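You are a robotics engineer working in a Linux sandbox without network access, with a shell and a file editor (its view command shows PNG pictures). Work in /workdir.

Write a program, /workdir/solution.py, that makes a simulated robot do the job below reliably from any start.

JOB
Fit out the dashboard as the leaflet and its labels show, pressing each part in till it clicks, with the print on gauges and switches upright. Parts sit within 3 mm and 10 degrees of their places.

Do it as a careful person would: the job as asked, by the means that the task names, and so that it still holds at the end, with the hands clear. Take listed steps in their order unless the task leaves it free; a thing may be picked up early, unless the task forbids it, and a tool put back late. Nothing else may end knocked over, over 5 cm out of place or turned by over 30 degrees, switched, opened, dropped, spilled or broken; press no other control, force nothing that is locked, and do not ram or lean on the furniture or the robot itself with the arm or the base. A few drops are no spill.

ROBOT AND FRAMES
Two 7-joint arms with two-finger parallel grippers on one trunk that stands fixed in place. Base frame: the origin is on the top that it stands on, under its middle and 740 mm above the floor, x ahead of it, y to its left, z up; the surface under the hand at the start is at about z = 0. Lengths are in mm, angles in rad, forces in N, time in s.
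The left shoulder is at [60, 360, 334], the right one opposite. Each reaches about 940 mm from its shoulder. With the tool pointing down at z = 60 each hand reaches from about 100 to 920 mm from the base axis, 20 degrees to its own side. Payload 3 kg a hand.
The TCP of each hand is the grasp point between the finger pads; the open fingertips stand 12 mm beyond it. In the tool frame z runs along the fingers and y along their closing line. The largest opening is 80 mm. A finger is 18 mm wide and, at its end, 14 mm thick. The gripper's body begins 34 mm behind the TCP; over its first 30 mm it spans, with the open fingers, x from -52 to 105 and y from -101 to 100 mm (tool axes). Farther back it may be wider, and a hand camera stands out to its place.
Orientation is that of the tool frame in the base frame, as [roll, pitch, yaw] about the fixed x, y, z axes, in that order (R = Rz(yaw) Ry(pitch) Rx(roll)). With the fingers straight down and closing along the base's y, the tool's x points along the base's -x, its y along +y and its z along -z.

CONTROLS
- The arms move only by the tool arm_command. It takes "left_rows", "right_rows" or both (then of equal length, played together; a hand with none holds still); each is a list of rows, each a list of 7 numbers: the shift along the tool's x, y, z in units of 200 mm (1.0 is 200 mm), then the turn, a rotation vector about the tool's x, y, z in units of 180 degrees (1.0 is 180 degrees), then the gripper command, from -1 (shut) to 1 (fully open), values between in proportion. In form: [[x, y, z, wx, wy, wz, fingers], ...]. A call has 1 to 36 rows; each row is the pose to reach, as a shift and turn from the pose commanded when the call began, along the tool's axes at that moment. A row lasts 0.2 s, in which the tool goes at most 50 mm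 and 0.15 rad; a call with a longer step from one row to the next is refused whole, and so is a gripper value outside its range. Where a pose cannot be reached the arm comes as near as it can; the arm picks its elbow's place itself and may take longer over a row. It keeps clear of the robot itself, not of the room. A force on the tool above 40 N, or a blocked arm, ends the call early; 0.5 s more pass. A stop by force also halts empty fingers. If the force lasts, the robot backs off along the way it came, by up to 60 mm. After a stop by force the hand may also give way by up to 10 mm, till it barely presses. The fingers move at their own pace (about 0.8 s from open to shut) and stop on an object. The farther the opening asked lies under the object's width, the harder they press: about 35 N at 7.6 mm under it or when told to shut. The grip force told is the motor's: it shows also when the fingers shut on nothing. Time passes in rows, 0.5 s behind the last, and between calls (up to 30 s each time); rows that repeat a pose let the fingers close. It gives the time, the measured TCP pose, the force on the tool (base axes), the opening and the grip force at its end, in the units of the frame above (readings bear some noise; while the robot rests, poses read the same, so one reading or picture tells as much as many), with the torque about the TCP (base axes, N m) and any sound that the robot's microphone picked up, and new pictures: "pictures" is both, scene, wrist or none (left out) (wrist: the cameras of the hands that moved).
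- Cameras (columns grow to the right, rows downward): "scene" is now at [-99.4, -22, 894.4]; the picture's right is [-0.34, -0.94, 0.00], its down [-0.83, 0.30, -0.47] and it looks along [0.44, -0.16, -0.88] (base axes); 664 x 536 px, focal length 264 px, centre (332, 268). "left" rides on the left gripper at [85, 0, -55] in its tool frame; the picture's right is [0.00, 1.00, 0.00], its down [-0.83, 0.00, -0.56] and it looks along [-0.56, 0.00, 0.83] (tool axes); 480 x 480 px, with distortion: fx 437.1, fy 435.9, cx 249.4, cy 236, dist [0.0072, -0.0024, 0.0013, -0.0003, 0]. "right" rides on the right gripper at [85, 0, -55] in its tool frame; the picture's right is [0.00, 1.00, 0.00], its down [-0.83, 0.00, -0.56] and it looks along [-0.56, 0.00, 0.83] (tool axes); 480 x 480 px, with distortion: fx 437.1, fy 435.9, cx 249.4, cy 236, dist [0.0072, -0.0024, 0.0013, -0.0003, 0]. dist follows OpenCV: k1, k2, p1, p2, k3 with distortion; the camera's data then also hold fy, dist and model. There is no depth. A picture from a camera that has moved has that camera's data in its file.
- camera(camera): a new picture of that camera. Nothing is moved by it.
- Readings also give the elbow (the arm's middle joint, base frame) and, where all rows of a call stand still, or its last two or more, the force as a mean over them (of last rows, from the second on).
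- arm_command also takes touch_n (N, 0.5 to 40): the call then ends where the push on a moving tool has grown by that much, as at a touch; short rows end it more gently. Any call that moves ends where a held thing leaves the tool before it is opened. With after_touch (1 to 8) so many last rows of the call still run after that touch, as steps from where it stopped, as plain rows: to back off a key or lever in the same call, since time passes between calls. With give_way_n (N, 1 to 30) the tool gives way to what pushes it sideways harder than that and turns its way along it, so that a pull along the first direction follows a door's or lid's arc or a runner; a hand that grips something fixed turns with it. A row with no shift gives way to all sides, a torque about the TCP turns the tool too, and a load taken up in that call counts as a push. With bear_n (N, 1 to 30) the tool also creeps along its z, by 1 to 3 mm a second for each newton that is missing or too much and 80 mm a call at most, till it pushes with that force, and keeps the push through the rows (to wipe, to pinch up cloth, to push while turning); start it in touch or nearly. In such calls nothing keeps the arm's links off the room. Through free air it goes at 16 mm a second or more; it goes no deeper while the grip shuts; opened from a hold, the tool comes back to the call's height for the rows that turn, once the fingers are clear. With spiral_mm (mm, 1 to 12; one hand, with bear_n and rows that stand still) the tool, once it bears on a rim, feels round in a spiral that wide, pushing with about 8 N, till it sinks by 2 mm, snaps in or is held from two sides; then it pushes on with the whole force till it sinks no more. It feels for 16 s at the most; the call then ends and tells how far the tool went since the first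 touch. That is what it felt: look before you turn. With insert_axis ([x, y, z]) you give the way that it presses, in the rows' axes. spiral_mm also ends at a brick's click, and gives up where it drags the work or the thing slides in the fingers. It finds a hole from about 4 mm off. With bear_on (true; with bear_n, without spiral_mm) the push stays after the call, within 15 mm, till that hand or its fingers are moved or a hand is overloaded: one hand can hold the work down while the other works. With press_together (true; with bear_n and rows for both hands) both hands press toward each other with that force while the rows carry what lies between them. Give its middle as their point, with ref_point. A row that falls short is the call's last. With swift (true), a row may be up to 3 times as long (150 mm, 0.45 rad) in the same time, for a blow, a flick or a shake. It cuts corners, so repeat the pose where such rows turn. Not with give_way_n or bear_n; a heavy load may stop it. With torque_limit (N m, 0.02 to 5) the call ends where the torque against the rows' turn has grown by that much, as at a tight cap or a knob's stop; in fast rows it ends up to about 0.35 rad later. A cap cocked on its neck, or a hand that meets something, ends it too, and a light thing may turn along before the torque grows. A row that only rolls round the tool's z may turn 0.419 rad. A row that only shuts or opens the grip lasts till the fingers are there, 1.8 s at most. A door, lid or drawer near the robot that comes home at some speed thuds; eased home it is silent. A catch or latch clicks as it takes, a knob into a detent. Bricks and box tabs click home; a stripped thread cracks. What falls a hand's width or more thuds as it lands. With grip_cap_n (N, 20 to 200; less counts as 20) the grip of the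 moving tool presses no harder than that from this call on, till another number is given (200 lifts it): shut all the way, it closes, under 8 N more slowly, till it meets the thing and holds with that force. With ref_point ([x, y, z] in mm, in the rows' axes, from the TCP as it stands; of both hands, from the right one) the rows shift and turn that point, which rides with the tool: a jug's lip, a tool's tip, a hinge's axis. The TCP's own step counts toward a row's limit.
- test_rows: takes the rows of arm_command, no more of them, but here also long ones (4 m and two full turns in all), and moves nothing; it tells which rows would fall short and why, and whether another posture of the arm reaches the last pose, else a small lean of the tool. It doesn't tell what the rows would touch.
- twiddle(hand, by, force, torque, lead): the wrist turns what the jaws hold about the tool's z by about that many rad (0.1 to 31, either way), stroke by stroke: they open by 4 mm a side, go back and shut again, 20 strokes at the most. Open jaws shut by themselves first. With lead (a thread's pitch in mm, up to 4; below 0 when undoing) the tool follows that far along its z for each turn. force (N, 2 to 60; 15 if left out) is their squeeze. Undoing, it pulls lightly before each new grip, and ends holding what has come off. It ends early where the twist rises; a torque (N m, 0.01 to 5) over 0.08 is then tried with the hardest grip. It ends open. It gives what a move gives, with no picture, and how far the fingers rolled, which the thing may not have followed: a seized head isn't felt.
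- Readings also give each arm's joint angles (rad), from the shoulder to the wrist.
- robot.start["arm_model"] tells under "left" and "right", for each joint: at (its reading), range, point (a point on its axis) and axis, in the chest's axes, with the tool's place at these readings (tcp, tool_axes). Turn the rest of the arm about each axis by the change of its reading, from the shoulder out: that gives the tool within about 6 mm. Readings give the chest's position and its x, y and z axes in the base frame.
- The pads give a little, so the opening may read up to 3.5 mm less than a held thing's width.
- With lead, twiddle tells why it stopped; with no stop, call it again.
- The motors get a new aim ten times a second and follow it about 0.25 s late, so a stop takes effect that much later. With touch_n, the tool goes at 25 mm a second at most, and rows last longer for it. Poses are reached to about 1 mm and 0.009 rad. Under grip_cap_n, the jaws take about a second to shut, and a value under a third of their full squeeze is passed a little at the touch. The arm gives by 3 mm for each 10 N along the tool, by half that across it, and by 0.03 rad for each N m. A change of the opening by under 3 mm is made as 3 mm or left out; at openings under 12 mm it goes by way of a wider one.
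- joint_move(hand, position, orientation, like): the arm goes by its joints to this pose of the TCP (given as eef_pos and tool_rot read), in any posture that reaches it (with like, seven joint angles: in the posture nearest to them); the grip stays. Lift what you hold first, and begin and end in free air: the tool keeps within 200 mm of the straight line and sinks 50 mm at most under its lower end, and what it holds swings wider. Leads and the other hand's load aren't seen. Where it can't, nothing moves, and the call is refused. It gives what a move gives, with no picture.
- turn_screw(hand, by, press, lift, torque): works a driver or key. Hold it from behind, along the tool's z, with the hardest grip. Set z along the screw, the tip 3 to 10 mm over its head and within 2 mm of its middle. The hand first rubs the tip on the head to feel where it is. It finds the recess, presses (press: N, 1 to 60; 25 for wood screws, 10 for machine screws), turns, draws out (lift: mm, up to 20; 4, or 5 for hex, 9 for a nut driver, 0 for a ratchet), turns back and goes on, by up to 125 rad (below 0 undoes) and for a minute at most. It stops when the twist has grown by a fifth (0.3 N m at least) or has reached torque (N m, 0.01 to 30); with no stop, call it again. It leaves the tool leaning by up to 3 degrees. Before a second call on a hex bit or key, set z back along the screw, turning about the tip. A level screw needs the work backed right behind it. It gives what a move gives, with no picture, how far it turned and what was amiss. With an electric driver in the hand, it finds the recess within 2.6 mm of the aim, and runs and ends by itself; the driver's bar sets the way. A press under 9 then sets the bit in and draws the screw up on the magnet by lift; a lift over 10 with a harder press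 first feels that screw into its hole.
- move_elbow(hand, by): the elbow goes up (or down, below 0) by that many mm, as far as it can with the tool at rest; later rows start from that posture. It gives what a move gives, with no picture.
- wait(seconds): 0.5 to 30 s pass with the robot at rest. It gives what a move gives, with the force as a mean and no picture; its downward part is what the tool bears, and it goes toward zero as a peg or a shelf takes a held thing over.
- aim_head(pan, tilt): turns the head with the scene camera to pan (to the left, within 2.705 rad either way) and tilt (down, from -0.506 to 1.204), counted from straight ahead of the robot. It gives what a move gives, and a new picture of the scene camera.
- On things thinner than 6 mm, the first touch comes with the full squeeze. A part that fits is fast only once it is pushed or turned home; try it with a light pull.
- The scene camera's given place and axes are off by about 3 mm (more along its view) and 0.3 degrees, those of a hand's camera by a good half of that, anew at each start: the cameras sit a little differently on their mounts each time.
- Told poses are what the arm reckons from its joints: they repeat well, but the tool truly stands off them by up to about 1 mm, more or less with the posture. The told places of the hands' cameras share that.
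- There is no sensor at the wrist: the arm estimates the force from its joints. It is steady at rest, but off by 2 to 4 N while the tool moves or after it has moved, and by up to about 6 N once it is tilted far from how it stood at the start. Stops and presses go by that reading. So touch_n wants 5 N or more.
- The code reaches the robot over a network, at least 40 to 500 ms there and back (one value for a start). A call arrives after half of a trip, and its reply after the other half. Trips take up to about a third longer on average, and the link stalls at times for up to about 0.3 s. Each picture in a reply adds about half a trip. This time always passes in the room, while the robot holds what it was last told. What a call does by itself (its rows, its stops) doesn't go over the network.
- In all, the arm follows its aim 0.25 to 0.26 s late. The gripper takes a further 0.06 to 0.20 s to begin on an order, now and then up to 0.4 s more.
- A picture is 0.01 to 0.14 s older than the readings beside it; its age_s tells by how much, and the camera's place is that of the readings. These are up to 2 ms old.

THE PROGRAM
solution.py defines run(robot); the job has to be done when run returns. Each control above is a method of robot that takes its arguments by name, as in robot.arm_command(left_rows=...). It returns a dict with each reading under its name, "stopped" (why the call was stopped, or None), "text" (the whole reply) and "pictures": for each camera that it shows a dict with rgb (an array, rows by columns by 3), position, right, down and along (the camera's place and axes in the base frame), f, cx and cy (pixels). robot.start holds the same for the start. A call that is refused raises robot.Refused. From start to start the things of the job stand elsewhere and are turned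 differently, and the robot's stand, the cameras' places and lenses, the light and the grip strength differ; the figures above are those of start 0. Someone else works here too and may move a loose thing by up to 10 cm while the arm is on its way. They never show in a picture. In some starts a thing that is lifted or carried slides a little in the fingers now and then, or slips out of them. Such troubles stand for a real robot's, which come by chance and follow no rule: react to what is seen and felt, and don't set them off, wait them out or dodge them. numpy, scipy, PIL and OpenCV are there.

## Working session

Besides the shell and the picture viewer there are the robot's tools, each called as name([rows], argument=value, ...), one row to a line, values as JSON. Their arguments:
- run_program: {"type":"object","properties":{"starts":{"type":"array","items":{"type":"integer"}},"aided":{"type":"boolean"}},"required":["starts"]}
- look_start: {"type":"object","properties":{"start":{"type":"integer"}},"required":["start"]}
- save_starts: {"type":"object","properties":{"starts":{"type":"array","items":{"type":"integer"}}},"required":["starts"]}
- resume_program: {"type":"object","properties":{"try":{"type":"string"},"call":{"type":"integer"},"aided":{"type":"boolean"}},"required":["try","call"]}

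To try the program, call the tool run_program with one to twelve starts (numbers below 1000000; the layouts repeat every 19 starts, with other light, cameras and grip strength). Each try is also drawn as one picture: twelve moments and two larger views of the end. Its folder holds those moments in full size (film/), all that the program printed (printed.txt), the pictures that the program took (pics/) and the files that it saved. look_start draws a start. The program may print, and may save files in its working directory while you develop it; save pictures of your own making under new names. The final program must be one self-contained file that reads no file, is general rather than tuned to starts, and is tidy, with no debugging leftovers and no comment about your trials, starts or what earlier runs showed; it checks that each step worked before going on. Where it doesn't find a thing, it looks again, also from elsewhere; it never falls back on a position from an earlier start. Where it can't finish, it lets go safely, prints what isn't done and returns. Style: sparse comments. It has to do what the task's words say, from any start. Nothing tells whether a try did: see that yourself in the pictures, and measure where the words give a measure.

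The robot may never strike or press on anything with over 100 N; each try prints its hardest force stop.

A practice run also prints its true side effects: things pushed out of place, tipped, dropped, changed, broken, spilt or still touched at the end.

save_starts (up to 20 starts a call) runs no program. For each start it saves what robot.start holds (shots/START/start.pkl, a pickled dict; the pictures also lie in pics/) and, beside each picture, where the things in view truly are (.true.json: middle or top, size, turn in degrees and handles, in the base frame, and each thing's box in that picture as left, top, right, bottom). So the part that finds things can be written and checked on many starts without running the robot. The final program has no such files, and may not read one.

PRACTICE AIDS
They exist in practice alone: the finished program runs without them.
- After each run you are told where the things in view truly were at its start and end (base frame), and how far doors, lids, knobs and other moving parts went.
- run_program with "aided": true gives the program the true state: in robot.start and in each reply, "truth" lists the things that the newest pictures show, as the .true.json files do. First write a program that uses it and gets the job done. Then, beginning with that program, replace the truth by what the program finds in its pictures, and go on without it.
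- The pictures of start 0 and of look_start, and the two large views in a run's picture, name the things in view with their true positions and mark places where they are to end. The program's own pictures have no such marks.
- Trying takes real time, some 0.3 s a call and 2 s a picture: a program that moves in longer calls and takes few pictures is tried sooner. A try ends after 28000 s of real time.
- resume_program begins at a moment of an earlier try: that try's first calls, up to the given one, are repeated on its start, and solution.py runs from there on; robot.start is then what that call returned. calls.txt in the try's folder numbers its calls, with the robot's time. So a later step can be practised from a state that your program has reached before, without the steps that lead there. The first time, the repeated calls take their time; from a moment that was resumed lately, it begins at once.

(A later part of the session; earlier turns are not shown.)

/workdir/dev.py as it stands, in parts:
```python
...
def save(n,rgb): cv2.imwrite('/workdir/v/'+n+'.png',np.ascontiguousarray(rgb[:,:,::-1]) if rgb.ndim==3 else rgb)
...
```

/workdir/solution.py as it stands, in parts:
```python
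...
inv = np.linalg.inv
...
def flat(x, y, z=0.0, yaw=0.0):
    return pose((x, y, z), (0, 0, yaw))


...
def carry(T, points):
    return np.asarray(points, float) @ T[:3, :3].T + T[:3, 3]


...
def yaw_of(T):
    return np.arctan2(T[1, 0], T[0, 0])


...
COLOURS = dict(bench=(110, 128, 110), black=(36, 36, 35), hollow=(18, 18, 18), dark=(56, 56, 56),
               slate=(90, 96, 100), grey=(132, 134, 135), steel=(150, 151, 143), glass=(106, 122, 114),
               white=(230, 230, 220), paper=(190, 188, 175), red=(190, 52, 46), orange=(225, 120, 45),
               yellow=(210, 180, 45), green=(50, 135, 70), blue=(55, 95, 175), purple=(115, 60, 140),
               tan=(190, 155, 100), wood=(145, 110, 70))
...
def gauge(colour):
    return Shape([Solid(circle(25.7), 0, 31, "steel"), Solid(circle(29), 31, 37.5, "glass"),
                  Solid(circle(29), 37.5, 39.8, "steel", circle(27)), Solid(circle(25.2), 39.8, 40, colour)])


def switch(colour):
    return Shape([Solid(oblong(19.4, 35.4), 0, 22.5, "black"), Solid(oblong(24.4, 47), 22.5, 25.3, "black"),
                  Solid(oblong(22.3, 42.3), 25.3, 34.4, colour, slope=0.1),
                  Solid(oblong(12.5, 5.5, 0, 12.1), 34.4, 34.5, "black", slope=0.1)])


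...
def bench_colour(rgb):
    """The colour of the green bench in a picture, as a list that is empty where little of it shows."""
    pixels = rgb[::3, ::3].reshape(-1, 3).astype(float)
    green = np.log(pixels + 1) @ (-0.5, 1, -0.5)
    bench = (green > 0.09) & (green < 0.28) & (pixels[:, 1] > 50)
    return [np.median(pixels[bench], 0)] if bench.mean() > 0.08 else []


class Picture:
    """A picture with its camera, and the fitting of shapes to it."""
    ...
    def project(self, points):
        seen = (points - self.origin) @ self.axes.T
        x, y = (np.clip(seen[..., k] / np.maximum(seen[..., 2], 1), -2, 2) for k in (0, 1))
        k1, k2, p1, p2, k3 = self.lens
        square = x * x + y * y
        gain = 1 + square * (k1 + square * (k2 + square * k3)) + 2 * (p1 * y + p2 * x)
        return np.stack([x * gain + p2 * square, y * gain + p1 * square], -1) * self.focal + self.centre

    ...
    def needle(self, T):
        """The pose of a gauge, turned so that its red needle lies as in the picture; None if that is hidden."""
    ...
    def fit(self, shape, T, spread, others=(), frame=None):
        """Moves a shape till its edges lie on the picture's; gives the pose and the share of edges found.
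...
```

View /workdir/sheet_057_a.png

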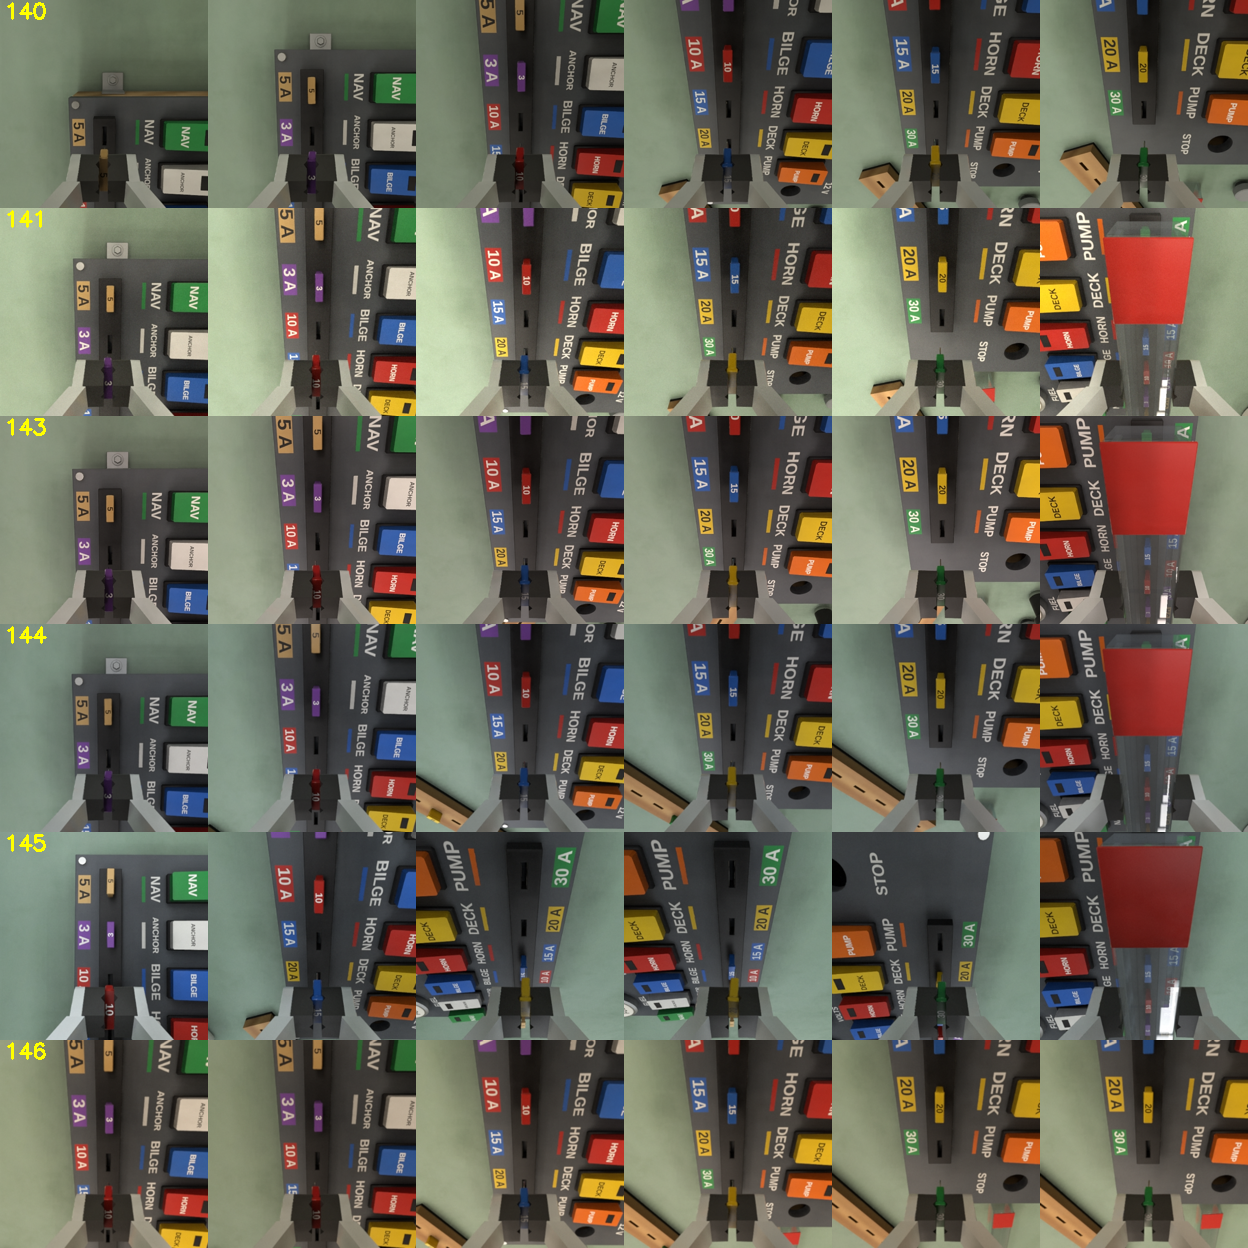

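View /workdir/sheet_057_b.png

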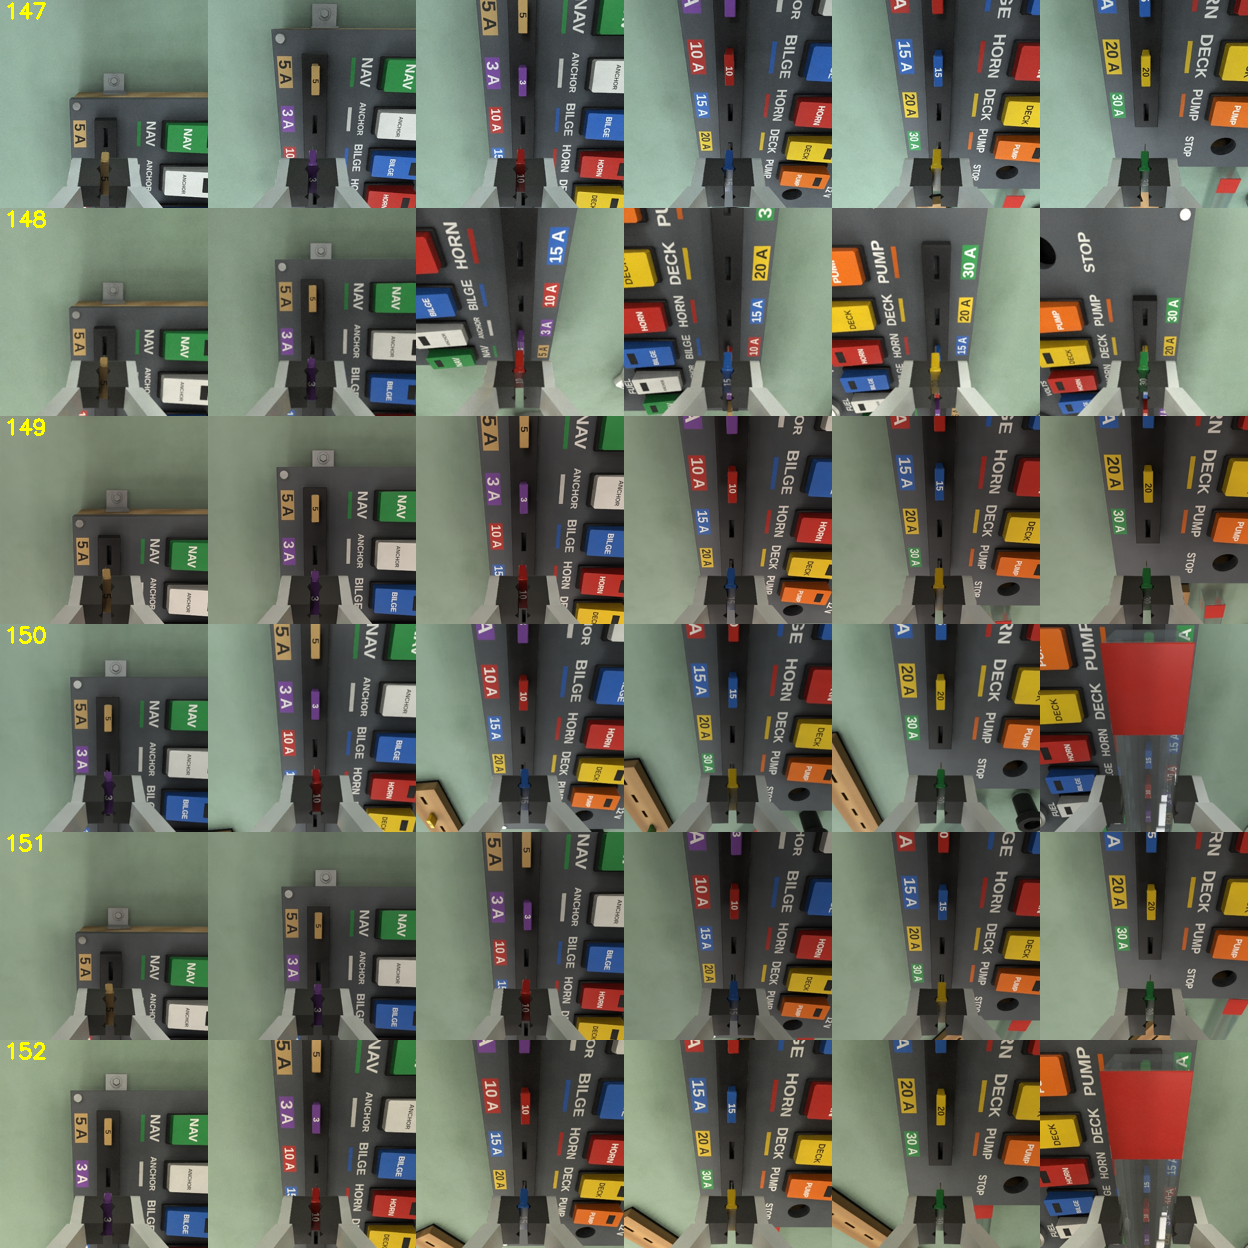

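View /workdir/sheet_057_c.png

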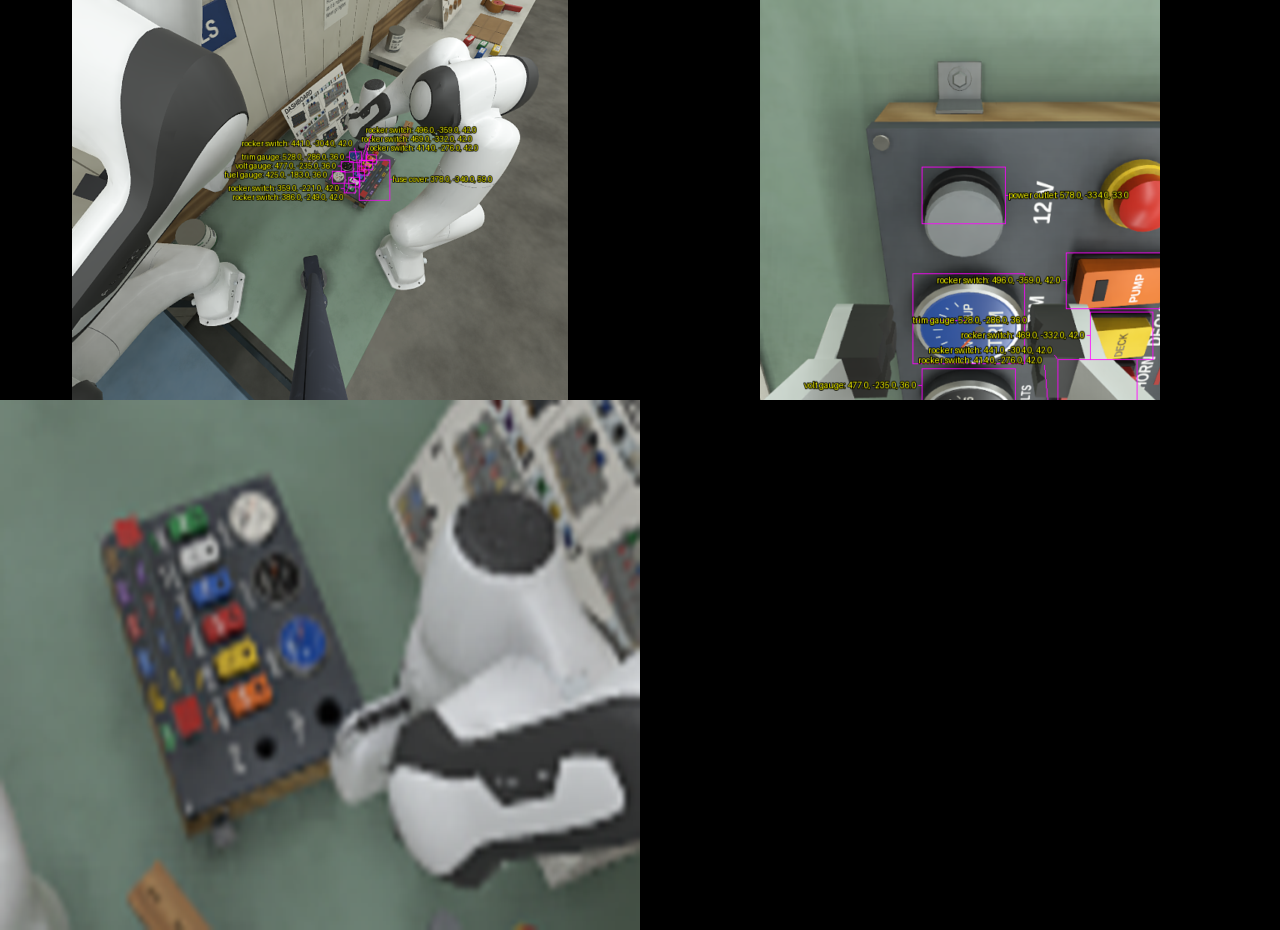

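```bash
cd /workdir && cat > chk057.py <<'E'
import glob, json, numpy as np, cv2
from PIL import Image
import solution as S
def files(n): return sorted([f for f in glob.glob(f'runs/057_start{n}/pics/*.json') if 'true' not in f],key=lambda f:int(f.split('/')[-1].split('_')[0]))
def pic(f):
    j=json.load(open(f)); j['rgb']=np.array(Image.open(f[:-5]+'.png').convert('RGB'))
    b=S.bench_colour(j['rgb'])
    return S.Picture(j,b[0] if b else np.array(S.COLOURS['bench']))
panel=S.flat(472,231,46,np.radians(-135))@S.flat(27,-66)
for name,shape,T in (('FUEL',S.gauge('white'),panel@S.flat(-100,66,-30)),('NAV',S.switch('green'),panel@S.flat(-120,-8,-22)),('ANCHOR',S.switch('white'),panel@S.flat(-81,-8,-22))):
    for f in files(145)[8:]:
        if 'scene' in f: continue
        p=pic(f); px=p.project(S.carry(T,shape.corners))
        if px.min()>5 and px[:,0].max()<475 and px[:,1].max()<340:
            A,found=p.fit(shape,T,np.array([3,3,3,0,0,0.05]),[(S.PANEL,panel)])
            if name=='FUEL': A=p.needle(A)
            if A is not None and found>0.6:
                d=np.linalg.inv(T)@A
                print(name,f.split('/')[-1],round(found,2),d[:3,3].round(1),round(np.degrees(S.yaw_of(d)),1))
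def sheet(n,lo,hi,out):
    fs=files(n)[lo:hi]; t=[]
    for f in fs:
        a=np.array(Image.open(f[:-5]+'.png').convert('RGB').resize((250,250))); cv2.putText(a,f.split('/')[-1][:-5],(4,16),0,0.55,(255,255,0),2); t.append(a)
    t+=[np.zeros((250,250,3),np.uint8)]*(-len(t)%5)
    Image.fromarray(np.vstack([np.hstack(t[i:i+5]) for i in range(0,len(t),5)])).save(out)
print([f.split('/')[-1][:-5] for f in files(146)])
print([f.split('/')[-1][:-5] for f in files(152)])
sheet(146,14,39,'s146.png'); sheet(152,19,29,'s152.png'); sheet(148,0,10,'s148.png')
E
python chk057.py; grep -h -i "force on the tool\|STOP " runs/052_start13*/log.txt | cut -c1-160 | head -12; grep -v "arm_command$\|joint_move$\|camera$\|test_rows$" runs/057_start152/calls.txt | head
```

```text
['000_left', '000_scene', '000_right', '001_scene', '005_right', '009_right', '012_right', '014_right', '024_right', '041_right', '052_right', '068_right', '077_right', '097_left', '108_left', '121_right', '124_right', '125_scene', '128_left', '131_left', '141_left', '156_left', '166_left', '178_left', '182_left', '192_left', '200_left', '209_left', '218_left', '225_left', '229_left', '231_left', '244_left', '252_right', '256_left', '257_left', '258_left', '259_left', '272_left', '281_right', '285_left', '296_left', '310_right', '320_left', '325_right', '333_right', '346_left', '355_left', '366_right', '370_right', '380_right', '390_right', '398_right', '406_right', '415_right', '422_right', '431_right', '439_right', '447_right', '456_right', '464_right', '472_right', '479_right', '488_right', '497_right', '507_right', '517_right', '530_right', '539_right', '553_right', '561_right']
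['000_left', '000_scene', '000_right', '001_scene', '005_right', '010_right', '013_right', '023_right', '039_right', '041_right', '052_right', '070_right', '081_right', '103_left', '113_left', '125_left', '135_left', '147_left', '158_left', '171_left', '181_left', '201_right', '212_right', '225_right', '235_right', '251_right', '253_right', '256_right', '265_right', '275_right', '283_right', '292_right', '301_right', '309_right', '318_right', '327_right', '335_right', '344_right', '352_right', '361_right', '370_right', '379_right', '387_right', '400_right', '408_right', '423_right', '431_right']
stop button: t 770 call 422 right cost 3.2 width 30/46 lean -0
  see stop button merit 1.31 at [ 833.2 -450.    -1.2  -45.1] moved 6.1
    ! arm_command stopped in row 3 (right hand): the force on the tool passed its limit at 40 N (the readings are from after the stop); the commanded pose is no
  press stop button: top [ 1.2 -0.1  1.3] clicks True
stop button: t 621 call 352 right cost 3.7 width 30/46 lean -0
  see stop button merit 1.28 at [ 845.1 -424.2   -1.9  -45.1] moved 4.3
  press stop button: top [-0.1  0.3  0.7] clicks True
stop button: t 666 call 377 right cost 2.7 width 30/46 lean -0
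  see stop button merit 1.30 at [ 758.4 -371.8   -1.3  -44.9] moved 3.8
  press stop button: top [ 0.3 -0.2  0.2] clicks True
    ! arm_command stopped in row 3 (right hand): the force on the tool passed its limit at 40 N (the readings are from after the stop); the commanded pose is no
stop button: t 685 call 367 right cost 3.7 width 30/46 lean -0
```

```bash
cd /workdir && cat > chk057b.py <<'E'
exec(open('chk057.py').read().split("for name,shape")[0])
for name,shape,T in (('FUEL',S.gauge('white'),panel@S.flat(-100,66,-30)),('NAV',S.switch('green'),panel@S.flat(-120,-8,-22))):
    for f in files(145)[6:]:
        if 'scene' in f: continue
        p=pic(f); px=p.project(S.carry(T,[0,0,shape.size[2]]))
        if px.min()>25 and px[0]<455 and px[1]<400:
            A,found=p.fit(shape,T,np.array([3,3,3,0,0,0.05]),[(S.PANEL,panel)])
            if name=='FUEL': A=p.needle(A)
            if A is not None:
                d=np.linalg.inv(T)@A
                print(name,f.split('/')[-1],px.round(),round(found,2),d[:3,3].round(1),round(np.degrees(S.yaw_of(d)),1))
E
python chk057b.py
```

```text
FUEL 134_left.json [ 54. 269.] 1.0 [ 0.1 -0.  -2.9] -0.2
FUEL 156_left.json [ 77. 341.] 0.95 [ 0.   0.1 -2.8] 0.1
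NAV 022_left.json [451. 283.] 0.28 [ 1.6 -3.8 -0.5] -0.2
NAV 112_left.json [248. 235.] 0.16 [-2.8 -5.2 -0.8] 0.4
NAV 134_left.json [249. 317.] 0.03 [ 0.7  0.6 -0.6] 0.1
NAV 156_left.json [249. 379.] 0.02 [-0.1  0.8  0. ] 0.2
NAV 264_right.json [ 53. 276.] 0.8 [2.6 2.  0. ] 0.7
NAV 288_right.json [453. 128.] 0.87 [-0.7  1.9  5.8] -0.2
```

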